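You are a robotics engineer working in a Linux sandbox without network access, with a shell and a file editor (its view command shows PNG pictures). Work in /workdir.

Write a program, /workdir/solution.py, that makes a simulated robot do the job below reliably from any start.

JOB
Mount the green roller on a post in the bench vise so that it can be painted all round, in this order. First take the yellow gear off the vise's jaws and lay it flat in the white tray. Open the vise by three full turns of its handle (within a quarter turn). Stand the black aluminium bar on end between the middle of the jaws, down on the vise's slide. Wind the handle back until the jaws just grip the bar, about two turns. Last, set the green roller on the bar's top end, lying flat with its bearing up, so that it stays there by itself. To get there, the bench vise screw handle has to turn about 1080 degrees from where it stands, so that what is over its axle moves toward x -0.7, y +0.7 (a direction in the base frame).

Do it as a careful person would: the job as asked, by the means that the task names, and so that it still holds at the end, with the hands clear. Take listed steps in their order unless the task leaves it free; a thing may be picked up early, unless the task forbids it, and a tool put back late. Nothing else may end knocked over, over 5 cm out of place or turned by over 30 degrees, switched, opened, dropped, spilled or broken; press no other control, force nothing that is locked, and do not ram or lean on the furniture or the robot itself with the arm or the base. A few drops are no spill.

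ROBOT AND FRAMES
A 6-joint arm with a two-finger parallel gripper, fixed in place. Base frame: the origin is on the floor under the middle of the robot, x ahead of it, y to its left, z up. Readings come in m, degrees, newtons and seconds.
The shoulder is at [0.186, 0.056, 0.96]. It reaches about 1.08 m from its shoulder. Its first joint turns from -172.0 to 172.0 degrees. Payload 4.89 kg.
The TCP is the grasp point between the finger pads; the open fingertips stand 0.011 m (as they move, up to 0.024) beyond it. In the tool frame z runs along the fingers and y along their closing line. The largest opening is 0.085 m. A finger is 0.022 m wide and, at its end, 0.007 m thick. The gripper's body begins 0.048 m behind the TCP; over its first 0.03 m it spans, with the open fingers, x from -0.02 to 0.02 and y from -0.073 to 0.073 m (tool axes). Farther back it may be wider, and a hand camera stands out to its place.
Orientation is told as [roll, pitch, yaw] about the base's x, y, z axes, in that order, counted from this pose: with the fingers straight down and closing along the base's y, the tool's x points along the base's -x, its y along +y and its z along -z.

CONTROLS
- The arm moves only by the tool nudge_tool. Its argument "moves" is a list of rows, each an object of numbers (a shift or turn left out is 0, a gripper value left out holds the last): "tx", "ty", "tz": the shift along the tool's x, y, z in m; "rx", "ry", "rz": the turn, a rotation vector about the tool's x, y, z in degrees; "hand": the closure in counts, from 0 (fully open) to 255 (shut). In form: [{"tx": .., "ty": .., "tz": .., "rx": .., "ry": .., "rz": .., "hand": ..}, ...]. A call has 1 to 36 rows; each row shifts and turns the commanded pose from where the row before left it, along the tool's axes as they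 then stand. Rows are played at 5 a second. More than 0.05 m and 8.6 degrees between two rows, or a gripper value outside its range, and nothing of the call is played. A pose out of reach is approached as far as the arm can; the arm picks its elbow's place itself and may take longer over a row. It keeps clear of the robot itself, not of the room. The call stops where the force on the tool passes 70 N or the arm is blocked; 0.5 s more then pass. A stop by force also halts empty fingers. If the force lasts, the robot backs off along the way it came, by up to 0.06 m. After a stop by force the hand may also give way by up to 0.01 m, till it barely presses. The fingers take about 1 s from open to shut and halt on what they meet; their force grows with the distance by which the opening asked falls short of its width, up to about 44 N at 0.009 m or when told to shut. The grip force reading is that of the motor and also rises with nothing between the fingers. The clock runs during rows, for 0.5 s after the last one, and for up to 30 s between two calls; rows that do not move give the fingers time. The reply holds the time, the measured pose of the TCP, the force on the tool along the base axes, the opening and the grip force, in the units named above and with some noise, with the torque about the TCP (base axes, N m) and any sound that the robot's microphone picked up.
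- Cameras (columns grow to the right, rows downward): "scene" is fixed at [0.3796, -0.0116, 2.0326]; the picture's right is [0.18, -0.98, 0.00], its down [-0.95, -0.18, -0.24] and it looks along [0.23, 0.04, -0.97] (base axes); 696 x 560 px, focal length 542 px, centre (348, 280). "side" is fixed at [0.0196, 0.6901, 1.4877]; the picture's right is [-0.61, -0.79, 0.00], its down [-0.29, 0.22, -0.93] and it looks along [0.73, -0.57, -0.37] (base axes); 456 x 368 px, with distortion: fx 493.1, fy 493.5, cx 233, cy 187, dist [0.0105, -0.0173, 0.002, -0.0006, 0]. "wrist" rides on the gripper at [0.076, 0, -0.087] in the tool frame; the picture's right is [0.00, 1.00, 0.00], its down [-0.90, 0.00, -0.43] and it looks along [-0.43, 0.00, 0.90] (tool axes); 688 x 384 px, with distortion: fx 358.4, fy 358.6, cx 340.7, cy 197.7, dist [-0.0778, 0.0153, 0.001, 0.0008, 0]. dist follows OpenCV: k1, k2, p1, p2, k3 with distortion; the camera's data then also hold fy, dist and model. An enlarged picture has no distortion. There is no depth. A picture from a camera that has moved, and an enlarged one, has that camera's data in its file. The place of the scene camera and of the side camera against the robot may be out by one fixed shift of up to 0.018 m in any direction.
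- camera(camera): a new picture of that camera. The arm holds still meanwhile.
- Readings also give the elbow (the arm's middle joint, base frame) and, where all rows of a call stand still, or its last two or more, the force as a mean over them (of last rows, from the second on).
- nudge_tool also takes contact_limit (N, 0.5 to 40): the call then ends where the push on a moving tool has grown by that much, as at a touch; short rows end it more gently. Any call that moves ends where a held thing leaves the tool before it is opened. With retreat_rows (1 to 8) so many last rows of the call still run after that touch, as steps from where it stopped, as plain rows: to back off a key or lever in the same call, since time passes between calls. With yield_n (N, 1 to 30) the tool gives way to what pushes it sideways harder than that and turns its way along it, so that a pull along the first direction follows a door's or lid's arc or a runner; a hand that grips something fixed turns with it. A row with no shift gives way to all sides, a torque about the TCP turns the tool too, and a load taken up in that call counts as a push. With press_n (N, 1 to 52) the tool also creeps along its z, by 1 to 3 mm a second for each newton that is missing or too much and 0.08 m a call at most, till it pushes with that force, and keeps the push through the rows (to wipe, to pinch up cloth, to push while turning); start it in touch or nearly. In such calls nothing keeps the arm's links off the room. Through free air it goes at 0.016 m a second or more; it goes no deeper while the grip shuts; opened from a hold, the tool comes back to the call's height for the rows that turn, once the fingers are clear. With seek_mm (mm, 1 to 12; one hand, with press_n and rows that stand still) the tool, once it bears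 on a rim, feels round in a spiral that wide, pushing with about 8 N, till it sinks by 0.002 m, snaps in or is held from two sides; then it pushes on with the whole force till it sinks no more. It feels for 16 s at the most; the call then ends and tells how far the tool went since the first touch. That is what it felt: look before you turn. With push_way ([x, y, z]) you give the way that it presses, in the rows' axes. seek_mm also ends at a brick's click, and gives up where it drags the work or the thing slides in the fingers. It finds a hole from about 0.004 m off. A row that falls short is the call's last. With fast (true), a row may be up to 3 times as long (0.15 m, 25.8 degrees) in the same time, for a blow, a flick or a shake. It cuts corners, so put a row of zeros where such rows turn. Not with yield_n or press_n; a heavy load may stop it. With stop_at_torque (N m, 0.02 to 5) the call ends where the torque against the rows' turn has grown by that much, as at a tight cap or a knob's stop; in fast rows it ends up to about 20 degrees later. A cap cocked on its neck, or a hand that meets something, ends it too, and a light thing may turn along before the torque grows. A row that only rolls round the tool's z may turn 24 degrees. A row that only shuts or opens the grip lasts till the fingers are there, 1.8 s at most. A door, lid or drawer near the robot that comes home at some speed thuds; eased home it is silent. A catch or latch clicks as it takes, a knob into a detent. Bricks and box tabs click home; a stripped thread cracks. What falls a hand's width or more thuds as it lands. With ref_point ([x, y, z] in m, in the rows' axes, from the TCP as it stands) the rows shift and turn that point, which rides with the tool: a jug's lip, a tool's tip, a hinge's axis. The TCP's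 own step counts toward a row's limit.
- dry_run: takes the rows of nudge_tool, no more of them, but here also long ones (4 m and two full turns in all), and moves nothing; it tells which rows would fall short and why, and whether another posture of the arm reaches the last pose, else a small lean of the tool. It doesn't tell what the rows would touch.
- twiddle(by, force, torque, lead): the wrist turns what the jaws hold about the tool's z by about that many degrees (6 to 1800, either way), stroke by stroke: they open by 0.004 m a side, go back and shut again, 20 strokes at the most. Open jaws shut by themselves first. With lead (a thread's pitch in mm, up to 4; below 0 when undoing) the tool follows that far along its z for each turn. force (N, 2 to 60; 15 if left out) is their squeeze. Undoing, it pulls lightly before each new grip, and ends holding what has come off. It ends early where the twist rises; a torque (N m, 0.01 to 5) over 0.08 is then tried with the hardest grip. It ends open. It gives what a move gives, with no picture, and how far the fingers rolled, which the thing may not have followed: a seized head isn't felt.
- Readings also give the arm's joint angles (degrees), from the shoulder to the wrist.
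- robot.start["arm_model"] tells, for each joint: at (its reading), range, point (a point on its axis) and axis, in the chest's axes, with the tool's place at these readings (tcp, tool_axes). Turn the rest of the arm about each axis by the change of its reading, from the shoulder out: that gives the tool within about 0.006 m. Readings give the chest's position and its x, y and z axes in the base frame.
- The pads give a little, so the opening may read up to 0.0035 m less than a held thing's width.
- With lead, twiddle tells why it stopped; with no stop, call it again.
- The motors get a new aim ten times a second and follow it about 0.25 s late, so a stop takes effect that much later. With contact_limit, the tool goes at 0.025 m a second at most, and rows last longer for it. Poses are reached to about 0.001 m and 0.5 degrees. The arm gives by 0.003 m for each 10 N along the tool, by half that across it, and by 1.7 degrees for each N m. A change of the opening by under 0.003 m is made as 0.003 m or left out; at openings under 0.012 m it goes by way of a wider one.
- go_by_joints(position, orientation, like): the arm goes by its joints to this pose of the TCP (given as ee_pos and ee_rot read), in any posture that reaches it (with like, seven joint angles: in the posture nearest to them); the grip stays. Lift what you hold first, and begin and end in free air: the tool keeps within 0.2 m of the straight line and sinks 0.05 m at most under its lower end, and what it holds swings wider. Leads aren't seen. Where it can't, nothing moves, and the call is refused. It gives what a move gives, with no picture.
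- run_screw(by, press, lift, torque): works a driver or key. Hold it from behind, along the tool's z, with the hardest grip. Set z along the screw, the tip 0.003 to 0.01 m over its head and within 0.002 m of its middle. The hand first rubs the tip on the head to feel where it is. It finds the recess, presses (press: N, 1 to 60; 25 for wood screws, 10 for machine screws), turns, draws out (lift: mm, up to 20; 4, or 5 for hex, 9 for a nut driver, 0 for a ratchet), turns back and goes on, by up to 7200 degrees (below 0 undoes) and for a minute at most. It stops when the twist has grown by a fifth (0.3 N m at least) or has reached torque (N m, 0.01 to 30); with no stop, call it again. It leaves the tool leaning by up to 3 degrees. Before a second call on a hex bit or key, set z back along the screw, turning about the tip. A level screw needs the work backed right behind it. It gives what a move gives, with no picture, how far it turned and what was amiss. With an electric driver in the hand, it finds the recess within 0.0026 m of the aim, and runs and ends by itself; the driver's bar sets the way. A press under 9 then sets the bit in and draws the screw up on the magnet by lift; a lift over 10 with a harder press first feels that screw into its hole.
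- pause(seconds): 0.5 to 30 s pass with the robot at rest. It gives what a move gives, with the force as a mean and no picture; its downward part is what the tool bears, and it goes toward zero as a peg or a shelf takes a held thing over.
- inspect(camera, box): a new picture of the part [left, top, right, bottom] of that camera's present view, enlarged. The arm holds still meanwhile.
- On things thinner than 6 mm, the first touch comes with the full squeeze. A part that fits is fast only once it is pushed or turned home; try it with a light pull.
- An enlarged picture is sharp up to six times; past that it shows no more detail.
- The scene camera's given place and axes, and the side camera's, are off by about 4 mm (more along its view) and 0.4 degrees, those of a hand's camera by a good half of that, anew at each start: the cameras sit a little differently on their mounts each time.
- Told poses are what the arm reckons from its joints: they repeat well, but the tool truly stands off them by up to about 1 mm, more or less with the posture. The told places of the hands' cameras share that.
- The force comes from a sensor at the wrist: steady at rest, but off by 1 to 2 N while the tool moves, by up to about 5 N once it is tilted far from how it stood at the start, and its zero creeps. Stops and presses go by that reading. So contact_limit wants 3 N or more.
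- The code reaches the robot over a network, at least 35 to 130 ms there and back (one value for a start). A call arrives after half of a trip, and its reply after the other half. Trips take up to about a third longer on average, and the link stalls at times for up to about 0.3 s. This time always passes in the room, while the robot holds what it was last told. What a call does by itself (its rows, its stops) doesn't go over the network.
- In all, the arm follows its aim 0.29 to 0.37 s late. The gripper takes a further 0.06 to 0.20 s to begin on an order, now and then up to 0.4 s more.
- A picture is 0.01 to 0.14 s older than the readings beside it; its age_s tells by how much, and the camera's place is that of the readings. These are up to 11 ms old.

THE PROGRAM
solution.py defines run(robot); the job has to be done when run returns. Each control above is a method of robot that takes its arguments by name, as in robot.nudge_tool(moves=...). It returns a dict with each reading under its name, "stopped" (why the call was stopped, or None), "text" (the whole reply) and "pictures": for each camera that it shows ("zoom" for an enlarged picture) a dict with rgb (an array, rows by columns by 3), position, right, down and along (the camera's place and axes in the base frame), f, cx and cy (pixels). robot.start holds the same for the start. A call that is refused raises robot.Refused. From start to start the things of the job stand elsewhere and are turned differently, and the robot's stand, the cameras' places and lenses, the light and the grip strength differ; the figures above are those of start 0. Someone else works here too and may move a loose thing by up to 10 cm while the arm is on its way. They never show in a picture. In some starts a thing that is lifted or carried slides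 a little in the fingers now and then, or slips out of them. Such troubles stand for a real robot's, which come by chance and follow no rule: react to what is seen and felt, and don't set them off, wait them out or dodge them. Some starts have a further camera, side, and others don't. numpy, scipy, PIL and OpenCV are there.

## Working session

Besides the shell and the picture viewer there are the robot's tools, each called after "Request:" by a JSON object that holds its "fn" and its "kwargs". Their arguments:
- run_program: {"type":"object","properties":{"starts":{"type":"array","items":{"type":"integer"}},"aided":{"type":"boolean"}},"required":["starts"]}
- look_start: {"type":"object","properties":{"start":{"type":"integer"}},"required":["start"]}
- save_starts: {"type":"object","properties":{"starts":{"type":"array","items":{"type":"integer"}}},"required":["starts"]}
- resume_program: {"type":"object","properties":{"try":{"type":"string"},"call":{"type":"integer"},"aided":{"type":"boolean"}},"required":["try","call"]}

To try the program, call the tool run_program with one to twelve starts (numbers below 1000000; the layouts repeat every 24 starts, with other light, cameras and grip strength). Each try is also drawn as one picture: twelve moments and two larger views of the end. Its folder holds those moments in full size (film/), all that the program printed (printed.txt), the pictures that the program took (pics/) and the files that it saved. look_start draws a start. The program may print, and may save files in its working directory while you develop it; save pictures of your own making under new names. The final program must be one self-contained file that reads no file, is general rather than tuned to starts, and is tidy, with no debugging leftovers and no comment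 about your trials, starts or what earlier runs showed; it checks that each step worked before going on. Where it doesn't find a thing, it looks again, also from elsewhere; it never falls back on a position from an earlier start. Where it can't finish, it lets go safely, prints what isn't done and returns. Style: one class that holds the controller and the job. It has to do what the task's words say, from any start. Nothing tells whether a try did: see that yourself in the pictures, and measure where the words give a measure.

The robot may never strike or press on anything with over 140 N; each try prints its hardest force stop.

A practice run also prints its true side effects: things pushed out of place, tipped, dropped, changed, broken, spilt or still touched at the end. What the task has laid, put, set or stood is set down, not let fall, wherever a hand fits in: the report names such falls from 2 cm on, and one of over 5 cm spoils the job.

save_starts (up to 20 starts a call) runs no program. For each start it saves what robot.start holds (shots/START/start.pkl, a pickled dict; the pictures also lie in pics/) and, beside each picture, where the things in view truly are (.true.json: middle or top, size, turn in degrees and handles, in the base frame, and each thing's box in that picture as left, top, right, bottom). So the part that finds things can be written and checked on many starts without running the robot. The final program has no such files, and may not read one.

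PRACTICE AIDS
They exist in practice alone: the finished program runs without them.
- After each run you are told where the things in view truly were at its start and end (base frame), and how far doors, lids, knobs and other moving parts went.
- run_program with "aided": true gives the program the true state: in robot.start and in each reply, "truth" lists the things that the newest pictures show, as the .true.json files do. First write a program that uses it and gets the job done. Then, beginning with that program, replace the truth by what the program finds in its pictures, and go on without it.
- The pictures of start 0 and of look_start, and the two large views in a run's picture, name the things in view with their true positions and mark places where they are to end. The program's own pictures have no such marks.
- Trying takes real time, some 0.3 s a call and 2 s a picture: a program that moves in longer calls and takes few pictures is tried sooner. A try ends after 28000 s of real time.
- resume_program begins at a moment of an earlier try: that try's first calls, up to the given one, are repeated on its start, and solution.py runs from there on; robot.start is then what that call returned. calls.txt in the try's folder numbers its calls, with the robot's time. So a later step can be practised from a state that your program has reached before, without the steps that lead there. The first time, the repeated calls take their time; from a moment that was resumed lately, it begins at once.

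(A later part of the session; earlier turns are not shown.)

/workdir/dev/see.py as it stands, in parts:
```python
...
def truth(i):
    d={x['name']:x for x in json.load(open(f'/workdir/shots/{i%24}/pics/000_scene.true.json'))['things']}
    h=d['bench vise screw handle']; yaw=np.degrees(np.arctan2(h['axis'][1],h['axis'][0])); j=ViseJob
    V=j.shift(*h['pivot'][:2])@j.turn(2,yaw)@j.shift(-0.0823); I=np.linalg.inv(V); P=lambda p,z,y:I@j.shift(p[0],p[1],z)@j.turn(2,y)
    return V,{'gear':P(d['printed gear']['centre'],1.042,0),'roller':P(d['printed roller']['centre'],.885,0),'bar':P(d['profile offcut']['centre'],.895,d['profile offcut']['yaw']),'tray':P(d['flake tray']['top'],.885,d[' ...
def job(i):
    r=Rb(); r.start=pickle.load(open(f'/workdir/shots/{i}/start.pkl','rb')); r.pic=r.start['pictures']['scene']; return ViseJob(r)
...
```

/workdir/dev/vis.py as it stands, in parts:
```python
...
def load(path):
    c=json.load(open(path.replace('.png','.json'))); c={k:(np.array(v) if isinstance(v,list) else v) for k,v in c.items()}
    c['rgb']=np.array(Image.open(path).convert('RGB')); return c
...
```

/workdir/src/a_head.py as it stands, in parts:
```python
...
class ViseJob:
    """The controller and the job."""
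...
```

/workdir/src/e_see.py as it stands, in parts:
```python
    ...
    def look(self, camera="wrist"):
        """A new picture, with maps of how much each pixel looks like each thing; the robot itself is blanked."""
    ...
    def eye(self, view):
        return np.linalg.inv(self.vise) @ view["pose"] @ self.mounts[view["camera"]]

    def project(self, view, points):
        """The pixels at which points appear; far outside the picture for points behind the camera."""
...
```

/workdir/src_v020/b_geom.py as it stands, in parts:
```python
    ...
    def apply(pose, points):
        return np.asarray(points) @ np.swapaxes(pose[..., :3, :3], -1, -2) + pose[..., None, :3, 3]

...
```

Request:
{"fn": "run_program", "kwargs": {"starts": [98,103,104,105,106,107,108,109]}}

```text
start 98: the program ran to its end; ended at 138 s after 50 calls; force stops 0; side effects: none; picture: runs/028_start98/film.png
truly, at the start (base frame, m): printed gear middle [0.65, 0.02, 1.051], turned -90.0 degrees; flake tray top [0.648, 0.714, 0.889], turned 148.0 degrees; bench vise screw handle middle [0.645, -0.064, 0.927], turned to 360.0 degrees (shut -1080.0, open 5400.0); profile offcut middle [0.648, 0.325, 0.895], turned 77.0 degrees; bench vise jaws top [0.645, 0.017, 0.977], turned -90.0 degrees; printed roller middle [0.65, 0.51, 0.893], turned -90.0 degrees
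truly, at the end (base frame, m): printed gear middle [0.648, 0.712, 0.898], turned -37.0 degrees; flake tray top [0.648, 0.714, 0.889], turned 148.0 degrees; bench vise screw handle middle [0.645, -0.064, 0.927], turned to 360.0 degrees (shut -1080.0, open 5400.0); profile offcut middle [0.648, 0.325, 0.895], turned 77.0 degrees; bench vise jaws top [0.645, 0.017, 0.977], turned -90.0 degrees; printed roller middle [0.65, 0.51, 0.893], turned -90.0 degrees; bench vise jaw middle [0.645, 0.044, 0.965], slid to 0.004 (shut -0.012, open 0.06); test cube middle [0.825, 0.265, 0.973], turned -80.0 degrees; green-trim printer bed middle [0.855, 0.265, 0.954], slid to -0.0 (shut -0.02, open 0.12); green-trim printer print head middle [0.884, 0.295, 1.103], slid to 0.0 (shut -0.08, open 0.14); green-trim printer gantry middle [0.906, 0.315, 1.1], slid to -0.0 (shut -0.09, open 0.095); green-trim printer feed tube middle [0.843, 0.393, 1.244]; green-trim printer print button middle [0.917, 0.171, 1.296], slid to -0.0 (shut 0.0, open 0.003); second printed roller bearing middle [0.65, 0.51, 0.904], slid to 0.0 (shut 0.0, open 0.006); green-trim printer home button middle [0.917, 0.198, 1.296], slid to -0.0 (shut 0.0, open 0.003); green-trim printer unload button middle [0.917, 0.225, 1.296], slid to -0.0 (shut 0.0, open 0.003)
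truly, parts that move: bench vise screw handle turns from -1080 (shut) to 5400 (open) degrees: 360 at the start, 360 to 360 on the way, 360 at the end; bench vise jaw slides from -12 (shut) to 60 (open) mm: 4 at the start, 4 to 4 on the way, 4 at the end; green-trim printer print button slides from 0 (shut) to 3 (open) mm: -0 at the start, -0 to -0 on the way, -0 at the end; green-trim printer home button slides from 0 (shut) to 3 (open) mm: -0 at the start, -0 to -0 on the way, -0 at the end; green-trim printer unload button slides from 0 (shut) to 3 (open) mm: -0 at the start, -0 to -0 on the way, -0 at the end; green-trim printer print head slides from -80 (shut) to 140 (open) mm: 0 at the start, 0 to 0 on the way, 0 at the end; green-trim printer load button slides from 0 (shut) to 3 (open) mm: -0 at the start, -0 to -0 on the way, -0 at the end; green-trim printer heat button slides from 0 (shut) to 3 (open) mm: -0 at the start, -0 to -0 on the way, -0 at the end
Stopped: the tray is not to be found. Not done: lay the gear in the tray; open the vise by three turns; stand the bar between the jaws; wind the jaws onto the bar; set the roller on the bar.

start 103: the program ran to its end; ended at 310 s after 120 calls; force stops 0; side effects: none; picture: runs/028_start103/film.png
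truly, at the start (base frame, m): printed gear middle [0.6, 0.27, 1.051], turned -90.0 degrees; flake tray top [0.6, 0.874, 0.889], turned 167.0 degrees; bench vise screw handle middle [0.595, 0.186, 0.927], turned to 360.0 degrees (shut -1080.0, open 5400.0); profile offcut middle [0.562, 0.628, 0.895], turned -110.0 degrees; bench vise jaws top [0.595, 0.267, 0.977], turned -90.0 degrees; printed roller middle [0.6, 0.76, 0.893], turned -90.0 degrees
truly, at the end (base frame, m): printed gear middle [0.599, 0.874, 0.898], turned -105.0 degrees; flake tray top [0.6, 0.874, 0.889], turned 167.0 degrees; bench vise screw handle middle [0.574, 0.183, 0.932], turned to 691.3 degrees (shut -1080.0, open 5400.0); profile offcut middle [0.594, 0.263, 1.025], turned -179.0 degrees; printed roller middle [0.594, 0.264, 1.093], turned -82.0 degrees; second printed roller bearing middle [0.594, 0.264, 1.104], slid to 0.0 (shut 0.0, open 0.006); bench vise jaw middle [0.595, 0.29, 0.965], slid to 0.0077 (shut -0.012, open 0.06); green-trim printer print button middle [0.867, 0.421, 1.296], slid to -0.0 (shut 0.0, open 0.003); green-trim printer home button middle [0.867, 0.448, 1.296], slid to -0.0 (shut 0.0, open 0.003); green-trim printer unload button middle [0.867, 0.475, 1.296], slid to -0.0 (shut 0.0, open 0.003); green-trim printer load button middle [0.867, 0.502, 1.296], slid to -0.0 (shut 0.0, open 0.003); green-trim printer heat button middle [0.867, 0.529, 1.296], slid to -0.0 (shut 0.0, open 0.003); green-trim printer print head middle [0.834, 0.545, 1.103], slid to 0.0 (shut -0.08, open 0.14); green-trim printer feed tube middle [0.793, 0.643, 1.244]; test cube middle [0.775, 0.515, 0.973], turned -80.0 degrees
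truly, parts that move: bench vise screw handle turns from -1080 (shut) to 5400 (open) degrees: 360 at the start, 360 to 1438.8 on the way, 691.3 at the end; bench vise jaw slides from -12 (shut) to 60 (open) mm: 4 at the start, 4 to 16 on the way, 7.7 at the end; green-trim printer print button slides from 0 (shut) to 3 (open) mm: -0 at the start, -0 to -0 on the way, -0 at the end; green-trim printer home button slides from 0 (shut) to 3 (open) mm: -0 at the start, -0 to -0 on the way, -0 at the end; green-trim printer unload button slides from 0 (shut) to 3 (open) mm: -0 at the start, -0 to -0 on the way, -0 at the end; green-trim printer print head slides from -80 (shut) to 140 (open) mm: 0 at the start, 0 to 0 on the way, 0 at the end; green-trim printer load button slides from 0 (shut) to 3 (open) mm: -0 at the start, -0 to -0 on the way, -0 at the end; green-trim printer heat button slides from 0 (shut) to 3 (open) mm: -0 at the start, -0 to -0 on the way, -0 at the end
The roller is mounted on the bar.

start 104: the program ran to its end; ended at 273 s after 112 calls; force stops 0; side effects: none; picture: runs/028_start104/film.png
truly, at the start (base frame, m): printed gear middle [0.55, 0.32, 1.051], turned -90.0 degrees; flake tray top [0.555, 0.93, 0.889], turned 0.0 degrees; bench vise screw handle middle [0.545, 0.237, 0.927], turned to 360.0 degrees (shut -1080.0, open 5400.0); profile offcut middle [0.597, 0.571, 0.895], turned 95.0 degrees; printed roller middle [0.55, 0.81, 0.893], turned -90.0 degrees; bench vise jaw middle [0.545, 0.344, 0.965], slid to 0.004 (shut -0.012, open 0.06)
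truly, at the end (base frame, m): printed gear middle [0.555, 0.915, 0.898], turned -159.0 degrees; flake tray top [0.555, 0.93, 0.889], turned 0.0 degrees; bench vise screw handle middle [0.524, 0.233, 0.932], turned to 690.6 degrees (shut -1080.0, open 5400.0); profile offcut middle [0.545, 0.313, 1.025], turned 0.0 degrees; bench vise jaws top [0.545, 0.317, 0.977], turned -90.0 degrees; printed roller middle [0.545, 0.313, 1.093], turned -23.0 degrees; second printed roller bearing middle [0.545, 0.313, 1.104], slid to 0.0 (shut 0.0, open 0.006); bench vise jaw middle [0.545, 0.341, 0.965], slid to 0.0077 (shut -0.012, open 0.06); green-trim printer print button middle [0.817, 0.471, 1.296], slid to -0.0 (shut 0.0, open 0.003); green-trim printer home button middle [0.817, 0.498, 1.296], slid to -0.0 (shut 0.0, open 0.003); green-trim printer unload button middle [0.817, 0.525, 1.296], slid to -0.0 (shut 0.0, open 0.003); green-trim printer load button middle [0.817, 0.552, 1.296], slid to -0.0 (shut 0.0, open 0.003); green-trim printer heat button middle [0.817, 0.579, 1.296], slid to -0.0 (shut 0.0, open 0.003); green-trim printer print head middle [0.784, 0.595, 1.103], slid to 0.0 (shut -0.08, open 0.14); test cube middle [0.725, 0.565, 0.973], turned -80.0 degrees; green-trim printer gantry middle [0.806, 0.616, 1.1], slid to -0.0 (shut -0.09, open 0.095)
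truly, parts that move: bench vise screw handle turns from -1080 (shut) to 5400 (open) degrees: 360 at the start, 360 to 1438.7 on the way, 690.6 at the end; bench vise jaw slides from -12 (shut) to 60 (open) mm: 4 at the start, 4 to 16 on the way, 7.7 at the end; green-trim printer print button slides from 0 (shut) to 3 (open) mm: -0 at the start, -0 to -0 on the way, -0 at the end; green-trim printer home button slides from 0 (shut) to 3 (open) mm: -0 at the start, -0 to -0 on the way, -0 at the end; green-trim printer unload button slides from 0 (shut) to 3 (open) mm: -0 at the start, -0 to -0 on the way, -0 at the end; green-trim printer print head slides from -80 (shut) to 140 (open) mm: 0 at the start, 0 to 0 on the way, 0 at the end; green-trim printer load button slides from 0 (shut) to 3 (open) mm: -0 at the start, -0 to -0 on the way, -0 at the end; green-trim printer heat button slides from 0 (shut) to 3 (open) mm: -0 at the start, -0 to -0 on the way, -0 at the end
The roller is mounted on the bar.

start 105: the program ran to its end; ended at 180 s after 72 calls; force stops 0; side effects: none; picture: runs/028_start105/film.png
truly, at the start (base frame, m): printed gear middle [0.545, -0.445, 1.051], turned -135.0 degrees; flake tray top [1.0, -0.005, 0.889], turned 134.0 degrees; bench vise screw handle middle [0.482, -0.501, 0.927], turned to 360.0 degrees (shut -1080.0, open 5400.0); profile offcut middle [0.833, -0.222, 0.895], turned -145.0 degrees; bench vise jaws top [0.539, -0.444, 0.977], turned -135.0 degrees; printed roller middle [0.891, -0.099, 0.893], turned -135.0 degrees
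truly, at the end (base frame, m): printed gear middle [1.0, -0.006, 0.898], turned 146.0 degrees; flake tray top [1.0, -0.005, 0.889], turned 134.0 degrees; bench vise screw handle middle [0.482, -0.501, 0.927], turned to 360.0 degrees (shut -1080.0, open 5400.0); profile offcut middle [0.833, -0.222, 0.895], turned -145.0 degrees; bench vise jaws top [0.539, -0.444, 0.977], turned -135.0 degrees; printed roller middle [0.891, -0.099, 0.893], turned -135.0 degrees; bench vise jaw middle [0.558, -0.425, 0.965], slid to 0.004 (shut -0.012, open 0.06); test cube middle [0.842, -0.396, 0.973], turned -125.0 degrees; green-trim printer bed middle [0.863, -0.417, 0.954], slid to -0.0 (shut -0.02, open 0.12); green-trim printer print head middle [0.904, -0.416, 1.103], slid to 0.0 (shut -0.08, open 0.14); green-trim printer gantry middle [0.934, -0.417, 1.1], slid to -0.0 (shut -0.09, open 0.095); green-trim printer feed tube middle [0.945, -0.318, 1.244]; second printed roller bearing middle [0.891, -0.099, 0.904], slid to 0.0 (shut 0.0, open 0.006); green-trim printer print button middle [0.84, -0.527, 1.296], slid to -0.0 (shut 0.0, open 0.003); green-trim printer home button middle [0.859, -0.508, 1.296], slid to -0.0 (shut 0.0, open 0.003); green-trim printer unload button middle [0.878, -0.489, 1.296], slid to -0.0 (shut 0.0, open 0.003)
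truly, parts that move: bench vise screw handle turns from -1080 (shut) to 5400 (open) degrees: 360 at the start, 360 to 360 on the way, 360 at the end; bench vise jaw slides from -12 (shut) to 60 (open) mm: 4 at the start, 4 to 4 on the way, 4 at the end; green-trim printer print button slides from 0 (shut) to 3 (open) mm: -0 at the start, -0 to -0 on the way, -0 at the end; green-trim printer home button slides from 0 (shut) to 3 (open) mm: -0 at the start, -0 to -0 on the way, -0 at the end; green-trim printer unload button slides from 0 (shut) to 3 (open) mm: -0 at the start, -0 to -0 on the way, -0 at the end; green-trim printer print head slides from -80 (shut) to 140 (open) mm: 0 at the start, 0 to 0 on the way, 0 at the end; green-trim printer load button slides from 0 (shut) to 3 (open) mm: -0 at the start, -0 to -0 on the way, -0 at the end; green-trim printer heat button slides from 0 (shut) to 3 (open) mm: -0 at the start, -0 to -0 on the way, -0 at the end
Stopped: the tray is not to be found. Not done: lay the gear in the tray; open the vise by three turns; stand the bar between the jaws; wind the jaws onto the bar; set the roller on the bar.

start 106: the program ran to its end; ended at 147 s after 53 calls; force stops 0; side effects: none; picture: runs/028_start106/film.png
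truly, at the start (base frame, m): printed gear middle [0.445, 0.615, 1.051], turned -45.0 degrees; flake tray top [0.017, 1.05, 0.889], turned 45.0 degrees; bench vise screw handle middle [0.501, 0.553, 0.927], turned to 360.0 degrees (shut -1080.0, open 5400.0); profile offcut middle [0.205, 0.916, 0.895], turned 149.0 degrees; printed roller middle [0.099, 0.962, 0.893], turned -45.0 degrees
truly, at the end (base frame, m): printed gear middle [0.015, 1.052, 0.898], turned -4.0 degrees; flake tray top [0.017, 1.05, 0.889], turned 45.0 degrees; bench vise screw handle middle [0.501, 0.553, 0.927], turned to 360.0 degrees (shut -1080.0, open 5400.0); profile offcut middle [0.205, 0.916, 0.895], turned 149.0 degrees; bench vise jaws top [0.444, 0.61, 0.977], turned -45.0 degrees; printed roller middle [0.099, 0.962, 0.893], turned -45.0 degrees; bench vise jaw middle [0.425, 0.629, 0.965], slid to 0.004 (shut -0.012, open 0.06); test cube middle [0.396, 0.912, 0.973], turned -35.0 degrees; green-trim printer bed middle [0.417, 0.934, 0.954], slid to -0.0 (shut -0.02, open 0.12); green-trim printer print head middle [0.416, 0.975, 1.103], slid to 0.0 (shut -0.08, open 0.14); green-trim printer gantry middle [0.417, 1.005, 1.1], slid to -0.0 (shut -0.09, open 0.095); green-trim printer feed tube middle [0.318, 1.016, 1.244]; second printed roller bearing middle [0.099, 0.962, 0.904], slid to 0.0 (shut 0.0, open 0.006); green-trim printer print button middle [0.527, 0.911, 1.296], slid to -0.0 (shut 0.0, open 0.003); green-trim printer home button middle [0.508, 0.93, 1.296], slid to -0.0 (shut 0.0, open 0.003); green-trim printer unload button middle [0.489, 0.949, 1.296], slid to -0.0 (shut 0.0, open 0.003)
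truly, parts that move: bench vise screw handle turns from -1080 (shut) to 5400 (open) degrees: 360 at the start, 360 to 360 on the way, 360 at the end; bench vise jaw slides from -12 (shut) to 60 (open) mm: 4 at the start, 4 to 4 on the way, 4 at the end; green-trim printer print button slides from 0 (shut) to 3 (open) mm: -0 at the start, -0 to -0 on the way, -0 at the end; green-trim printer home button slides from 0 (shut) to 3 (open) mm: -0 at the start, -0 to -0 on the way, -0 at the end; green-trim printer unload button slides from 0 (shut) to 3 (open) mm: -0 at the start, -0 to -0 on the way, -0 at the end; green-trim printer print head slides from -80 (shut) to 140 (open) mm: 0 at the start, 0 to 0 on the way, 0 at the end; green-trim printer load button slides from 0 (shut) to 3 (open) mm: -0 at the start, -0 to -0 on the way, -0 at the end; green-trim printer heat button slides from 0 (shut) to 3 (open) mm: -0 at the start, -0 to -0 on the way, -0 at the end
Stopped: the tray is not to be found. Not done: lay the gear in the tray; open the vise by three turns; stand the bar between the jaws; wind the jaws onto the bar; set the roller on the bar.

start 107: the program ran to its end; ended at 79 s after 31 calls; force stops 3, the hardest at 111 N; side effects: sling tube was pushed out of place; picture: runs/028_start107/film.png
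truly, at the start (base frame, m): printed gear middle [0.615, -0.445, 1.051], turned -135.0 degrees; flake tray top [1.044, -0.008, 0.889], turned 47.0 degrees; bench vise screw handle middle [0.553, -0.501, 0.927], turned to 360.0 degrees (shut -1080.0, open 5400.0); profile offcut middle [0.827, -0.242, 0.895], turned 166.0 degrees; bench vise jaws top [0.61, -0.444, 0.977], turned -135.0 degrees; printed roller middle [0.962, -0.099, 0.893], turned -135.0 degrees
truly, at the end (base frame, m): printed gear middle [1.045, -0.006, 0.898], turned -97.0 degrees; flake tray top [1.044, -0.008, 0.889], turned 47.0 degrees; bench vise screw handle middle [0.553, -0.501, 0.927], turned to 360.0 degrees (shut -1080.0, open 5400.0); profile offcut middle [0.827, -0.242, 0.895], turned 166.0 degrees; bench vise jaws top [0.61, -0.444, 0.977], turned -135.0 degrees; printed roller middle [0.962, -0.099, 0.893], turned -135.0 degrees; green-trim printer feed tube middle [1.037, -0.337, 1.158]; green-trim printer print head middle [0.987, -0.405, 1.103], slid to -0.0164 (shut -0.08, open 0.14); green-trim printer gantry middle [1.005, -0.417, 1.1], slid to -0.0002 (shut -0.09, open 0.095); test cube middle [0.912, -0.396, 0.973], turned -125.0 degrees; green-trim printer head cable middle [1.084, -0.444, 1.104]; second printed roller bearing middle [0.962, -0.099, 0.904], slid to 0.0 (shut 0.0, open 0.006); green-trim printer bed middle [0.933, -0.417, 0.954], slid to -0.0 (shut -0.02, open 0.12); green-trim printer heat button middle [0.987, -0.451, 1.296], slid to -0.0 (shut 0.0, open 0.003); cube printer power switch middle [1.177, -0.074, 0.936], turned to -12.0 degrees (shut -12.0, open 12.0); cube printer right levelling wheel middle [1.23, -0.12, 0.961], turned to 180.0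 degrees (shut 0.0, open 270.0)
truly, parts that move: bench vise screw handle turns from -1080 (shut) to 5400 (open) degrees: 360 at the start, 360 to 360 on the way, 360 at the end; bench vise jaw slides from -12 (shut) to 60 (open) mm: 4 at the start, 4 to 4 on the way, 4 at the end; green-trim printer print button slides from 0 (shut) to 3 (open) mm: -0 at the start, -0 to -0 on the way, -0 at the end; green-trim printer home button slides from 0 (shut) to 3 (open) mm: -0 at the start, -0 to -0 on the way, -0 at the end; green-trim printer unload button slides from 0 (shut) to 3 (open) mm: -0 at the start, -0 to -0 on the way, -0 at the end; green-trim printer print head slides from -80 (shut) to 140 (open) mm: 0 at the start, -36.4 to 0 on the way, -16.4 at the end; green-trim printer load button slides from 0 (shut) to 3 (open) mm: -0 at the start, -0 to -0 on the way, -0 at the end; green-trim printer heat button slides from 0 (shut) to 3 (open) mm: -0 at the start, -0 to -0 on the way, -0 at the end
Stopped: the arm did not get through (stopped in row 3: the force on the tool passed its limit at 104 N (the readings are from after the stop); the commanded pose is now the measured one). Not done: lay the gear in the tray; open the vise by three turns; stand the bar between the jaws; wind the jaws onto the bar; set the roller on the bar.

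start 108: the program ran to its end; ended at 281 s after 110 calls; force stops 0; side effects: none; picture: runs/028_start108/film.png
truly, at the start (base frame, m): printed gear middle [0.27, -0.5, 1.051], turned 180.0 degrees; flake tray top [0.88, -0.505, 0.889], turned -90.0 degrees; bench vise screw handle middle [0.186, -0.495, 0.927], turned to 360.0 degrees (shut -1080.0, open 5400.0); profile offcut middle [0.522, -0.524, 0.895], turned 146.0 degrees; printed roller middle [0.76, -0.5, 0.893], turned 180.0 degrees; bench vise jaw middle [0.294, -0.495, 0.965], slid to 0.004 (shut -0.012, open 0.06); green-trim printer print button middle [0.421, -0.767, 1.296], slid to -0.0 (shut 0.0, open 0.003); green-trim printer home button middle [0.448, -0.767, 1.296], slid to -0.0 (shut 0.0, open 0.003)
truly, at the end (base frame, m): printed gear middle [0.88, -0.506, 0.898], turned -137.0 degrees; flake tray top [0.88, -0.505, 0.889], turned -90.0 degrees; bench vise screw handle middle [0.183, -0.474, 0.932], turned to 690.5 degrees (shut -1080.0, open 5400.0); profile offcut middle [0.263, -0.496, 1.025], turned 90.0 degrees; printed roller middle [0.263, -0.496, 1.093], turned 143.0 degrees; second printed roller bearing middle [0.263, -0.496, 1.104], slid to 0.0 (shut 0.0, open 0.006); bench vise jaw middle [0.29, -0.495, 0.965], slid to 0.0077 (shut -0.012, open 0.06); green-trim printer print button middle [0.421, -0.767, 1.296], slid to -0.0 (shut 0.0, open 0.003); green-trim printer home button middle [0.448, -0.767, 1.296], slid to -0.0 (shut 0.0, open 0.003); green-trim printer unload button middle [0.475, -0.767, 1.296], slid to -0.0 (shut 0.0, open 0.003); green-trim printer load button middle [0.502, -0.767, 1.296], slid to -0.0 (shut 0.0, open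 0.003); green-trim printer heat button middle [0.529, -0.767, 1.296], slid to -0.0 (shut 0.0, open 0.003); green-trim printer print head middle [0.545, -0.734, 1.103], slid to 0.0 (shut -0.08, open 0.14); test cube middle [0.515, -0.675, 0.973], turned -170.0 degrees; green-trim printer gantry middle [0.565, -0.756, 1.1], slid to -0.0 (shut -0.09, open 0.095); green-trim printer bed middle [0.515, -0.705, 0.954], slid to -0.0 (shut -0.02, open 0.12)
truly, parts that move: bench vise screw handle turns from -1080 (shut) to 5400 (open) degrees: 360 at the start, 360 to 1440.6 on the way, 690.5 at the end; bench vise jaw slides from -12 (shut) to 60 (open) mm: 4 at the start, 4 to 16 on the way, 7.7 at the end; green-trim printer print button slides from 0 (shut) to 3 (open) mm: -0 at the start, -0 to -0 on the way, -0 at the end; green-trim printer home button slides from 0 (shut) to 3 (open) mm: -0 at the start, -0 to -0 on the way, -0 at the end; green-trim printer unload button slides from 0 (shut) to 3 (open) mm: -0 at the start, -0 to -0 on the way, -0 at the end; green-trim printer print head slides from -80 (shut) to 140 (open) mm: 0 at the start, 0 to 0 on the way, 0 at the end; green-trim printer load button slides from 0 (shut) to 3 (open) mm: -0 at the start, -0 to -0 on the way, -0 at the end; green-trim printer heat button slides from 0 (shut) to 3 (open) mm: -0 at the start, -0 to -0 on the way, -0 at the end
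The roller is mounted on the bar.

start 109: the program ran to its end; ended at 143 s after 53 calls; force stops 0; side effects: none; picture: runs/028_start109/film.png
truly, at the start (base frame, m): printed gear middle [0.615, -0.092, 1.051], turned -135.0 degrees; flake tray top [1.05, 0.336, 0.889], turned -45.0 degrees; bench vise screw handle middle [0.553, -0.147, 0.927], turned to 360.0 degrees (shut -1080.0, open 5400.0); profile offcut middle [0.817, 0.135, 0.895], turned 85.0 degrees; bench vise jaws top [0.61, -0.091, 0.977], turned -135.0 degrees; printed roller middle [0.962, 0.255, 0.893], turned -135.0 degrees
truly, at the end (base frame, m): printed gear middle [1.054, 0.336, 0.898], turned -72.0 degrees; flake tray top [1.05, 0.336, 0.889], turned -45.0 degrees; bench vise screw handle middle [0.553, -0.147, 0.927], turned to 360.0 degrees (shut -1080.0, open 5400.0); profile offcut middle [0.817, 0.135, 0.895], turned 85.0 degrees; bench vise jaws top [0.61, -0.091, 0.977], turned -135.0 degrees; printed roller middle [0.962, 0.255, 0.893], turned -135.0 degrees; bench vise jaw middle [0.629, -0.071, 0.965], slid to 0.004 (shut -0.012, open 0.06); test cube middle [0.912, -0.042, 0.973], turned -125.0 degrees; green-trim printer bed middle [0.933, -0.064, 0.954], slid to -0.0 (shut -0.02, open 0.12); green-trim printer print head middle [0.975, -0.063, 1.103], slid to 0.0 (shut -0.08, open 0.14)
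truly, parts that move: bench vise screw handle turns from -1080 (shut) to 5400 (open) degrees: 360 at the start, 360 to 360 on the way, 360 at the end; bench vise jaw slides from -12 (shut) to 60 (open) mm: 4 at the start, 4 to 4 on the way, 4 at the end; green-trim printer print button slides from 0 (shut) to 3 (open) mm: -0 at the start, -0 to -0 on the way, -0 at the end; green-trim printer home button slides from 0 (shut) to 3 (open) mm: -0 at the start, -0 to -0 on the way, -0 at the end; green-trim printer unload button slides from 0 (shut) to 3 (open) mm: -0 at the start, -0 to -0 on the way, -0 at the end; green-trim printer print head slides from -80 (shut) to 140 (open) mm: 0 at the start, 0 to 0 on the way, 0 at the end; green-trim printer load button slides from 0 (shut) to 3 (open) mm: -0 at the start, -0 to -0 on the way, -0 at the end; green-trim printer heat button slides from 0 (shut) to 3 (open) mm: -0 at the start, -0 to -0 on the way, -0 at the end
Stopped: the tray is not to be found. Not done: lay the gear in the tray; open the vise by three turns; stand the bar between the jaws; wind the jaws onto the bar; set the roller on the bar.
```

```bash
cd /workdir; cut -c1-190 runs/028_start98/log.txt; echo; cut -c1-190 runs/028_start107/log.txt; cat dev/pics.py
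```

```text
 #1 [0] spot_vise -> (P[654.6  22.6   0. ] y-90 t0.0, 0.8947)  (1.2s)
 #1 [0] search tray -> (P[-693.4    7.5  885. ] y145 t0.0, 0.7683)  (3.7s)
 #1 [0] search gear -> (P[   2.7    5.3 1042. ] y0 t0.0, 0.9419)  (0.1s)
 #1 [0] search roller -> (P[-491.     7.1  885. ] y0 t0.0, 0.9548)  (0.1s)
 #1 [0] search bar -> (P[-304.6    3.9  895. ] y167 t0.0, 0.7026)  (1.1s)
 #3 [10] look_at (-0.05, 0, 1) gear 15 -> wrist tool P[ -48.8    0.2 1180.9] y15 t15.1 (0.1s)
 #5 [15] look_at (-0.05, 0, 1) gear 15 -> wrist tool P[ -49.2  -12.2 1240.4] y-90 t15.1 (0.1s)
 #7 [20] look_at (-0.05, 0, 1) gear 15 -> wrist tool P[ -61.4    6.  1240.1] y150 t14.9 (0.1s)
 #7 [20] calibrate -> 0.5997 vise P[644.4  22.9   0. ] y-90 t0.0 -90.23 mount (array([-0.0002, -0.0006, -0.0011]), array([-0.0568,  0.0241, -0.0044])) (4.5s)
   #9 [32] look_at [-0.6934  0.0075  0.885 ] tray -> wrist tool P[-666.9   -8.3  994.1] y150 t25.0 (0.2s)
   #9 [32] search tray -> (P[-690.1    0.5  885. ] y148 t0.0, 0.9718)  (1.3s)
 #9 [32] find tray -> P[-690.1    0.5  885. ] y148 t0.0  (1.5s)
     #11 [40] look_at [0.0027 0.0053 1.042 ] gear -> wrist tool P[  10.8  -23.1 1148.9] y105 t25.0 (0.2s)
     #11 [40] search gear -> (P[   2.9    3.6 1042. ] y0 t0.0, 0.9079)  (0.1s)
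   #11 [40] find gear -> P[   2.9    3.6 1042. ] y0 t0.0  (0.4s)
   #11 [40] plan_transfer gear -> (P[  -3.5    0.9 1076.8] y22 t35.0, arr(38, 4, 4), P[-691.9   -6.2  923.8] y75 t35.0, True)  (2.0s)
     #15 [54] refine gear P[   2.9    3.6 1042. ] y0 t0.0 -> (P[   2.2    3.8 1042. ] y0 t0.0, 0.8601)  (0.0s)
   #15 [54] has_moved gear -> False  (0.1s)
 #17 [58] take gear -> (arr(38, 4, 4), P[-691.9   -6.2  923.8] y75 t35.0, True) grip [-14.3  -0.   32.5] load P[   3.2    3.9 1041.6] y-158 t0.3 gap 0.0163 43.8N (2.6s)
     #21 [68] refine tray P[-690.1    0.5  885. ] y148 t0.0 -> (P[-690.   -1.  885.] y148 t0.0, 0.7292)  (0.1s)
   #21 [68] has_moved tray -> False  (0.1s)
     #23 STOP stopped in row 12: the force on the tool changed by as much as was ask [1.8 0.6 3.1] 0.0163
   #23 [73] lower P[-691.9   -6.2  923.8] y75 t35.0 -> True dz -0.8 (0.0s)
 #25 [77] deliver -> True  (0.2s)
   #28 [80] look_at [-0.6901  0.0005  0.885 ] tray -> wrist tool P[-690.1  -29.2  994.2] y90 t25.1 (0.1s)
   #28 [80] search tray -> (P[-676.8   -8.6  885. ] y148 t0.0, 0.6598)  (2.0s)
   #29 [80] search tray -> (P[ -6.2 128.7 885. ] y89 t0.0, 0.4649)  (2.4s)
   #31 [90] look_at [-0.0062  0.1287  0.885 ] tray -> wrist tool P[  -5.4  127.  1056.1] y30 t14.9 (0.3s)
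   #31 [90] search tray -> (P[ -7.8 158.3 885. ] y90 t0.0, 0.2985)  (0.4s)
   #33 [96] look_at [-0.02   0.1    0.885] tray -> wrist tool P[-18.8  91.1 997. ] y-75 t5.0 (0.2s)
   #33 [96] search tray -> (P[-15.3 113.8 885. ] y88 t0.0, 0.3066)  (0.4s)
   #34 [96] search tray -> (P[-694.    8.  885.] y145 t0.0, 0)  (3.3s)
   #36 [103] look_at [-0.22   0.     0.885] tray -> wrist tool P[-240.8   20.7  994.9] y-45 t25.0 (0.2s)
   #36 [103] search tray -> (P[-266.5   13.   885. ] y0 t0.0, 0.4556)  (0.4s)
   #37 [103] search tray -> (P[-694.1    7.5  885. ] y145 t0.0, 0)  (3.0s)
   #39 [111] look_at [-0.42   0.     0.885] tray -> wrist tool P[-449.1   -7.5  993.9] y15 t25.0 (0.1s)
   #39 [111] search tray -> (P[-390.5   12.8  885. ] y0 t0.0, 0.3861)  (1.3s)
   #40 [111] search tray -> (P[-933.    12.5  885. ] y89 t0.0, 0.5555)  (1.4s)
   #42 [118] look_at [-0.933   0.0125  0.885 ] tray -> wrist tool P[-874.7  -85.9 1011.3] y119 t58.1 (0.1s)
   #42 [118] search tray -> (P[-926.1   -9.8  885. ] y0 t0.0, 0.5561)  (0.8s)
   #44 [122] look_at [-0.62   0.     0.885] tray -> wrist tool P[-620.   -30.1  994.6] y90 t24.8 (0.1s)
   #44 [122] search tray -> (P[-679.3   17.3  885. ] y149 t0.0, 0.549)  (2.0s)
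   #45 [122] search tray -> (P[ -5.7 128.9 885. ] y89 t0.0, 0.4633)  (1.9s)
   #47 [131] look_at [-0.0057  0.1289  0.885 ] tray -> wrist tool P[ -62.3  113.9 1048.5] y15 t34.9 (0.2s)
   #47 [131] search tray -> (P[-19.6 177.4 885. ] y90 t0.0, 0.3282)  (0.4s)
   #49 [135] look_at [-0.05  -0.04   0.885] tray -> wrist tool P[-100.8  -69.8 1045.9] y30 t35.4 (0.1s)
   #49 [135] search tray -> (P[-22.6 158.9 885. ] y26 t0.0, 0.3448)  (0.3s)

 #1 [0] spot_vise -> (P[ 606.  -441.1    0. ] y-135 t0.0, 0.7678)  (1.1s)
 #1 [0] search tray -> (P[-615.3   -4.4  885. ] y93 t0.0, 0.8396)  (3.2s)
 #1 [0] search gear -> (P[   3.     5.6 1042. ] y0 t0.0, 0.9486)  (0.1s)
 #1 [0] search roller -> (P[-492.4    2.6  885. ] y0 t0.0, 0.9546)  (0.1s)
 #1 [0] search bar -> (P[-293.6    9.5  895. ] y122 t0.0, 0.558)  (1.1s)
 #3 [10] look_at (-0.05, 0, 1) gear 15 -> wrist tool P[ -48.     1.4 1181.2] y15 t15.1 (0.1s)
 #5 [15] look_at (-0.05, 0, 1) gear 15 -> wrist tool P[ -49.   -34.  1177.7] y-90 t5.2 (0.1s)
 #7 [19] look_at (-0.05, 0, 1) gear 15 -> wrist tool P[ -63.7    3.  1241.3] y165 t14.9 (0.1s)
 #7 [19] calibrate -> 0.4974 vise P[ 613.9 -439.2    0. ] y-135 t0.0 -135.37 mount (array([-0.0021, -0.0004,  0.0021]), array([ 0.0972, -0.0521, -0.0743])) (4.3s)
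   #9 [30] look_at [-0.6153 -0.0044  0.885 ] tray -> wrist tool P[-589.2  -20.3  993.2] y150 t25.0 (0.1s)
   #9 [30] search tray -> (P[-609.6   -4.9  885. ] y92 t0.0, 0.9919)  (1.4s)
 #9 [30] find tray -> P[-609.6   -4.9  885. ] y92 t0.0  (1.5s)
     #11 [36] look_at [0.003  0.0056 1.042 ] gear -> wrist tool P[  18.9  -19.7 1150.9] y120 t25.0 (0.1s)
     #11 [36] search gear -> (P[   3.4    3.6 1042. ] y0 t0.0, 0.9005)  (0.1s)
   #11 [36] find gear -> P[   3.4    3.6 1042. ] y0 t0.0  (0.2s)
   #11 [36] plan_transfer gear -> (P[   6.8   -0.8 1077.2] y128 t28.0, arr(34, 4, 4), P[-604.3   -6.3  924.2] y165 t28.0, True)  (1.4s)
     #14 [40] refine gear P[   3.4    3.6 1042. ] y0 t0.0 -> (P[   4.1    3.4 1042. ] y0 t0.0, 0.8941)  (0.0s)
   #14 [40] has_moved gear -> False  (0.1s)
 #16 [44] take gear -> (arr(34, 4, 4), P[-604.3   -6.3  924.2] y165 t28.0, True) grip [-11.6  -0.   33.7] load P[   3.6    3.5 1042.7] y-52 t0.1 gap 0.0177 19.6N (1.7s)
     #19 [52] refine tray P[-609.6   -4.9  885. ] y92 t0.0 -> (P[-609.6   -5.1  885. ] y93 t0.0, 0.9977)  (0.1s)
   #19 [52] has_moved tray -> False  (0.1s)
     #21 STOP stopped in row 10: the force on the tool changed by as much as was ask [-2.   0.2  2.8] 0.0177
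   #21 [58] lower P[-604.3   -6.3  924.2] y165 t28.0 -> True dz 0.9 (0.0s)
 #23 [61] deliver -> True  (0.1s)
   #26 [64] look_at [-0.6096 -0.0049  0.885 ] tray -> wrist tool P[-580.4  -12.3  993.5] y165 t25.2 (0.1s)
   #26 [64] search tray -> (P[-619.     6.8  885. ] y2 t0.0, 0.4947)  (1.2s)
   #27 [64] search tray -> (P[-462.6  143.2  885. ] y1 t0.0, 0.5744)  (1.8s)
     #28 STOP stopped in row 23: the force on the tool passed its limit at 111 N (th [-0.3 -2.3  7. ] 0.0851
     #29 STOP stopped in row 3: the force on the tool passed its limit at 99 N (the  [-0.1 -3.2  9. ] 0.0857
     #30 STOP stopped in row 3: the force on the tool passed its limit at 104 N (the [-0.6 -5.  11. ] 0.0857
import glob,re,sys,numpy as np,cv2
from PIL import Image
def timeline(run):
    ts=[float(l.split()[1]) for l in open(f'/workdir/runs/{run}/calls.txt') if l.split()[-1]=='camera']
    fs=[f for f in sorted(glob.glob(f'/workdir/runs/{run}/pics/*.png'),key=lambda f:int(f.split('/')[-1].split('_')[0])) if '/000_' not in f]
    return list(zip(ts,fs))
def at(run,t,cam='wrist'): return min((x for x in timeline(run) if cam in x[1].split('/')[-1]),key=lambda x:abs(x[0]-t))[1]
def crops(items,out='/workdir/v/a.png',cols=4,box=(48,348,194,494),scale=1):
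    ims=[]
    for f,label in items:
        im=np.array(Image.open(f).convert('RGB'))[box[0]:box[1],box[2]:box[3]].copy(); im=cv2.resize(im,None,fx=scale,fy=scale,interpolation=cv2.INTER_AREA)
        cv2.putText(im,label,(3,14),0,.45,(255,0,0),1); ims.append(im)
    while len(ims)%cols: ims.append(0*ims[0])
    Image.fromarray(np.vstack([np.hstack(ims[k:k+cols]) for k in range(0,len(ims),cols)])).save(out)
```

View /workdir/runs/028_start107/film.png

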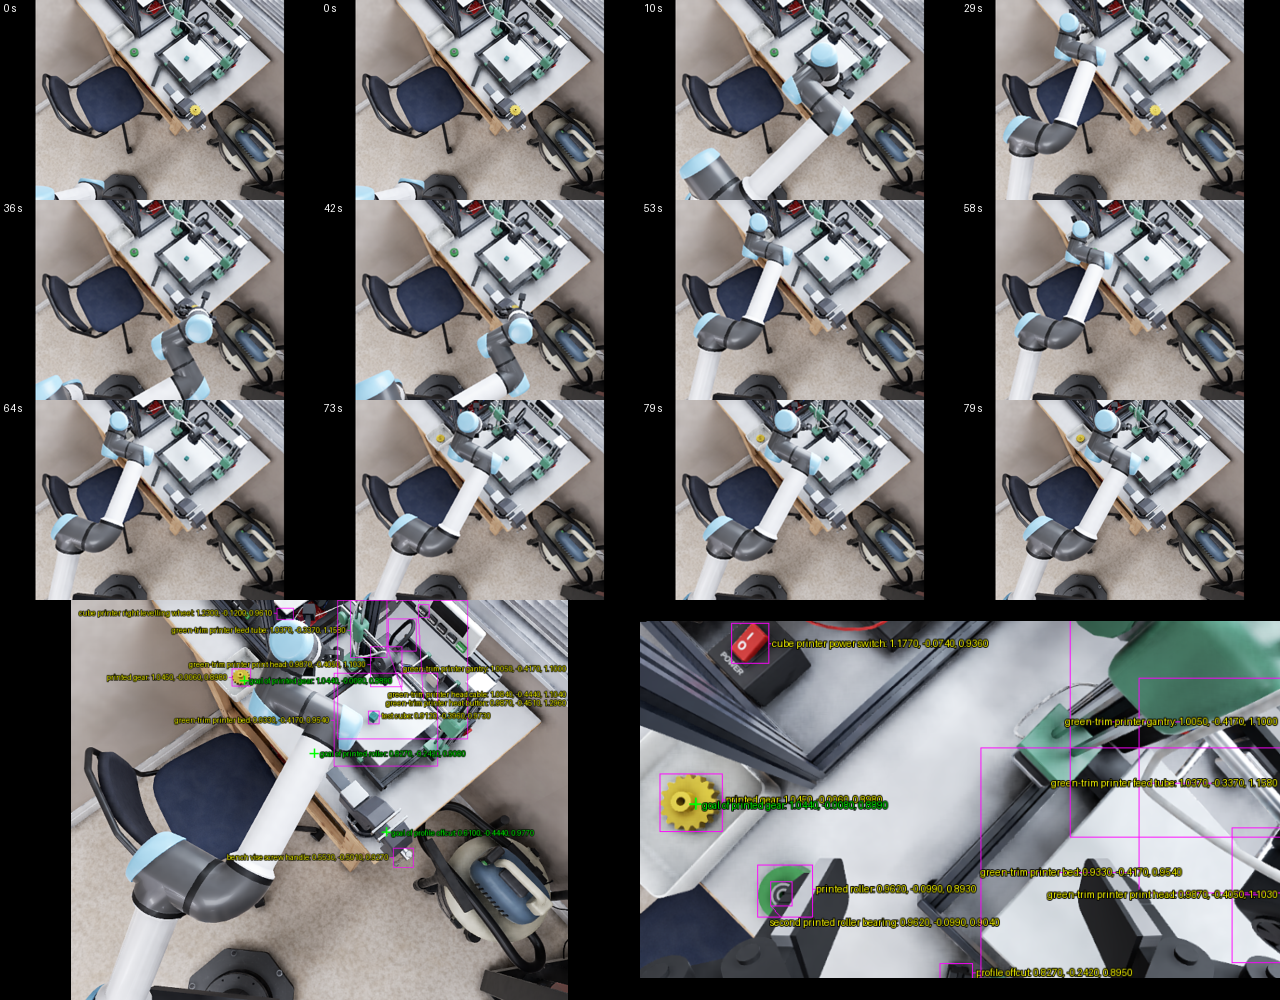

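```bash
cd /workdir; cat runs/028_start107/calls.txt | tail -12; ls runs/028_start107 runs/028_start107/film runs/028_start107/pics; cat dev/see.py dev/replay.py
```

```text
20 55.4 s nudge_tool
21 58.0 s nudge_tool
22 59.4 s nudge_tool
23 61.1 s nudge_tool
24 62.8 s nudge_tool
25 63.7 s nudge_tool
26 63.8 s camera
27 65.1 s camera
28 73.5 s nudge_tool
29 75.4 s nudge_tool
30 76.9 s nudge_tool
31 79.2 s nudge_tool
runs/028_start107:
calls.txt
film
film.png
log.txt
pics
printed.txt
solution.py

runs/028_start107/film:
00_0s.png
01_0s.png
02_10s.png
03_29s.png
04_36s.png
05_42s.png
06_53s.png
07_58s.png
08_64s.png
09_73s.png
10_79s.png
11_79s.png

runs/028_start107/pics:
000_scene.json
000_scene.png
000_side.json
000_side.png
000_wrist.json
000_wrist.png
001_scene.json
001_scene.png
004_wrist.json
004_wrist.png
006_wrist.json
006_wrist.png
009_wrist.json
009_wrist.png
012_wrist.json
012_wrist.png
015_wrist.json
015_wrist.png
018_wrist.json
018_wrist.png
025_wrist.json
025_wrist.png
034_wrist.json
034_wrist.png
035_scene.json
035_scene.png
import pickle,json,sys,time,glob,os
src=''.join(open(f'/workdir/src/{n}.py').read() for n in ('a_head','b_geom','c_motion','d_plan','e_see','f_job'))
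exec(src)
from PIL import Image
np.set_printoptions(precision=4,suppress=True,linewidth=200)
class Rb:
    def camera(s,camera): return {'pictures':{camera:s.pic}}
def truth(i):
    d={x['name']:x for x in json.load(open(f'/workdir/shots/{i%24}/pics/000_scene.true.json'))['things']}
    h=d['bench vise screw handle']; yaw=np.degrees(np.arctan2(h['axis'][1],h['axis'][0])); j=ViseJob
    V=j.shift(*h['pivot'][:2])@j.turn(2,yaw)@j.shift(-0.0823); I=np.linalg.inv(V); P=lambda p,z,y:I@j.shift(p[0],p[1],z)@j.turn(2,y)
    return V,{'gear':P(d['printed gear']['centre'],1.042,0),'roller':P(d['printed roller']['centre'],.885,0),'bar':P(d['profile offcut']['centre'],.895,d['profile offcut']['yaw']),'tray':P(d['flake tray']['top'],.885,d['flake tray']['yaw']+90)}
def job(i):
    r=Rb(); r.start=pickle.load(open(f'/workdir/shots/{i}/start.pkl','rb')); r.pic=r.start['pictures']['scene']; return ViseJob(r)
def wrist(j,path,gap=.085):
    c=json.load(open(path.replace('.png','.json'))); c['rgb']=np.array(Image.open(path).convert('RGB')); j.robot.pic=c
    r,dn,al,p=(np.array(c[k]) for k in ('right','down','along','position'))
    z=-0.431*dn+0.902*al; z/=np.linalg.norm(z); R=np.c_[np.cross(r,z),r,z]
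    j.reading=dict(j.reading,ee_pos=p-R@j.CAMERA_AT,ee_rot=Rotation.from_matrix(R@np.diag([-1,1,-1])).as_euler('xyz',degrees=True),finger_gap=gap)
    return j.look()
def err(j,a,b,period=360): return np.r_[1000*(a[:3,3]-b[:3,3]),j.wrap(j.yaw(a)-j.yaw(b),period)].round(1)
def draw(j,view,rows,scale=1):
    im=np.array(view['rgb']).copy(); im[np.isnan(view['maps']['vise'])]//=2
    for p in j.project(view,rows): cv2.circle(im,(int(p[0]*8),int(p[1]*8)),6,(255,0,0),-1,cv2.LINE_AA,3)
    return cv2.resize(im,None,fx=scale,fy=scale,interpolation=cv2.INTER_AREA)
SHOTS=sorted(int(os.path.basename(d)) for d in glob.glob('/workdir/shots/*'))
def calibrated(run):
    i=int(run.split('start')[1]); j=job(i); T,th=truth(i); V,q=j.spot_vise(j.look('scene')); j.vise=V
    fs=sorted(glob.glob(run+'/pics/*_wrist.png')); vs=[wrist(j,f) for f in fs[2:5]]
    j.vise=V@j.spot_vise(vs[0])[0]; j.calibrate(vs); return j,T,th,fs,vs
import sys,re; sys.path.insert(0,'/workdir/dev')
from see import *
def setup(run):
    i=int(run.split('start')[1]); j=job(i); L=open(f'runs/{run}/log.txt').read()
    m=re.search(r'calibrate -> (\S+) vise P\[\s*(\S+)\s+(\S+).*t0.0 (\S+) mount \(array\((.*?)\), array\((.*?)\)\)',L)
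    j.vise=j.shift(float(m[2])/1000,float(m[3])/1000)@j.turn(2,float(m[4])); j.mounts['wrist']=j.motion(np.array(eval(m[5])),np.array(eval(m[6])))
    fs=sorted(glob.glob(f'runs/{run}/pics/*_wrist.png'))[1:]
    return j,L,fs
def near(j,fs,p):
    best=[]
    for f in fs:
        c=json.load(open(f.replace('.png','.json')))
        r,dn,al,pp=(np.array(c[k]) for k in ('right','down','along','position'))
        z=-0.431*dn+0.902*al; z/=np.linalg.norm(z); R=np.c_[np.cross(r,z),r,z]
        best.append(np.linalg.norm(j.apply(np.linalg.inv(j.vise),[pp-R@j.CAMERA_AT])[0]-p))
    return fs[int(np.argmin(best))]
if __name__=='__main__':
  ims=[]
  for run in ('016_start3','016_start10','016_start5','016_start1'):
    j,L,fs=setup(run)
    for m in re.finditer(r'look_at \((\S+), 0, 1.042\) bar .*tool P\[\s*(\S+)\s+(\S+)\s+(\S+?)\s*\].*\n.*post \[\s*(\S+)\s+(\S+)',L):
        f=near(j,fs,np.array([float(m[k]) for k in (2,3,4)])/1000); v=wrist(j,f)
        j.handle_angle=(2*float(m[1])-.016)/.004*360
        pose=j.shift(float(m[5])-j.jaw_gap/2,float(m[6]))@j.standing_bar(90)
        o=j.outline('bar',v,pose); im=draw(j,v,j.apply(pose,o[:,:3]))
        c=j.project(v,pose[None,:3,3]+(0,0,.03))[0].astype(int)
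        ims.append(cv2.resize(np.pad(im,((100,100),(0,0),(0,0)))[c[1]+20:c[1]+180,c[0]-75:c[0]+75],None,fx=2,fy=2))
  Image.fromarray(np.vstack([np.hstack(ims[:4]),np.hstack(ims[4:])])).save('v/a.png')
```

```bash
cd /workdir; python3 - <<'E'
import sys; sys.path.insert(0,'dev')
from see import *
for i in (0,7,11):
    d=json.load(open(f'shots/{i}/pics/000_scene.true.json'))['things']
    T,th=truth(i); I=np.linalg.inv(T)
    if i==7:
      for x in d:
        c=x.get('centre',x.get('top')); print(x['name'],(ViseJob.apply(I,[c])[0]).round(3),x.get('size'),x.get('yaw'))
print([ (i,'side' in job(i).robot.start['pictures']) for i in range(24)])
E
cat runs/028_start107/pics/000_side.json
```

```text
printed gear [0.003 0.005 1.051] [0.052, 0.052, 0.018] -90.0
flake tray [-0.601  0.005  0.889] [0.104, 0.124] 167.0
bench vise screw handle [0.087 0.    0.927] None None
profile offcut [-0.355 -0.033  0.895] [0.12, 0.02, 0.02] -110.0
printed roller [-0.487  0.005  0.893] [0.05, 0.05, 0.016] -90.0
bench vise jaw [-0.021  0.     0.965] None None
[(0, True), (1, True), (2, True), (3, True), (4, True), (5, True), (6, True), (7, True), (8, True), (9, True), (10, True), (11, True), (12, True), (13, True), (14, True), (15, True), (16, True), (17, True), (18, True), (19, True), (20, True), (21, True), (22, True), (23, True)]
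{"position": [-0.1123, -0.7306, 1.4087], "right": [0.5148, -0.8573, 0.0], "down": [-0.3225, -0.1936, -0.9266], "along": [0.7944, 0.477, -0.3761], "f": 480.6, "cx": 233.0, "cy": 187.0, "fy": 480.9, "dist": [0.0105, -0.0173, 0.002, -0.0006, 0], "model": "radial", "age_s": 0.102}
```

```bash
cd /workdir; cat > dev/boxes.py <<'E'
import sys; sys.path.insert(0,'/workdir/dev')
from see import *
import itertools
def boxes(j,view,names=('printer',),scale=2,extra=()):
    im=cv2.resize(np.array(view['rgb']),None,fx=scale,fy=scale,interpolation=cv2.INTER_CUBIC)
    for k,(n,lo,hi) in enumerate(list(j.FIXTURES)+list(extra)):
        if n not in names: continue
        C=np.array(list(itertools.product(*zip(lo,hi))))
        for a,b in itertools.combinations(range(8),2):
            if bin(a^b).count('1')==1:
                p=(j.project(view,np.linspace(C[a],C[b],12))+.5)*scale
                cv2.polylines(im,[np.int32(p*8)],False,(255,0,0) if k<len(j.FIXTURES) else (0,80,255),1,cv2.LINE_AA,3)
    return im
def side(i,cam='side'):
    j=job(i); T,th=truth(i); j.vise=T; j.mounts['side']=np.eye(4); j.robot.pic=j.robot.start['pictures'][cam]; return j,j.look(cam)
if __name__=='__main__':
    for i in range(24):
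        j,v=side(i); e=j.eye(v); j2,v2=side(i,'scene'); print(i,e[:3,3].round(2),e[:3,2].round(2),j2.eye(v2)[:3,3].round(2))
E
python3 dev/boxes.py
```

```text
0 [-0.13 -0.97  1.49] [-0.12  0.92 -0.37] [ 0.11 -0.22  2.03]
1 [-0.42 -1.03  1.35] [ 0.24  0.94 -0.24] [-0.07 -0.5   1.96]
2 [ 0.57 -0.34  1.29] [-0.88  0.34 -0.32] [-0.27  0.11  1.98]
3 [-0.81 -1.59  1.63] [ 0.35  0.88 -0.31] [ 0.03 -0.35  1.99]
4 [ 0.3  -0.72  1.44] [-0.59  0.68 -0.43] [ 0.13 -0.37  2.26]
5 [-0.28 -0.96  1.42] [ 0.14  0.94 -0.31] [ 0.08 -0.24  2.  ]
6 [ 0.94 -0.54  1.38] [-0.91  0.31 -0.28] [-0.04 -0.25  2.  ]
7 [ 0.72 -0.18  1.24] [-0.98  0.11 -0.19] [ 0.   -0.33  1.99]
8 [-0.41 -1.    1.38] [ 0.23  0.94 -0.27] [ 0.04 -0.22  2.  ]
9 [ 0.87 -0.67  1.37] [-0.85  0.45 -0.26] [-0.03 -0.23  1.97]
10 [ 0.62 -0.35  1.43] [-0.88  0.18 -0.44] [-0.07 -0.39  2.  ]
11 [ 0.6  -0.55  1.29] [-0.88  0.4  -0.24] [ 0.03 -0.28  1.98]
12 [0.65 0.28 1.31] [-0.81 -0.49 -0.33] [-0.22 -0.19  2.04]
13 [-0.18 -1.36  1.31] [ 0.01  0.99 -0.16] [-0.01  0.24  1.98]
14 [0.62 0.36 1.32] [-0.76 -0.58 -0.29] [-0.01  0.18  2.  ]
15 [-0.35 -1.02  1.35] [ 0.15  0.96 -0.23] [-0.03 -0.21  2.08]
16 [-0.51 -0.96  1.4 ] [ 0.28  0.91 -0.3 ] [-0.01 -0.25  2.04]
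17 [ 0.96 -0.46  1.5 ] [-0.9   0.23 -0.37] [ 0.13 -0.18  1.96]
18 [-0.14 -1.32  1.46] [-0.02  0.97 -0.26] [0.02 0.16 2.  ]
19 [ 1.04 -0.77  1.34] [-0.93  0.3  -0.22] [-0.05 -0.22  2.09]
20 [-0.3  -1.04  1.35] [ 0.12  0.97 -0.23] [ 0.05 -0.22  2.02]
21 [-0.39 -0.97  1.42] [ 0.2   0.93 -0.32] [ 0.01 -0.38  2.02]
22 [0.67 0.22 1.3 ] [-0.85 -0.44 -0.28] [-0.03 -0.24  2.05]
23 [-0.26 -1.    1.41] [ 0.08  0.95 -0.29] [-0.   -0.3   2.05]
```

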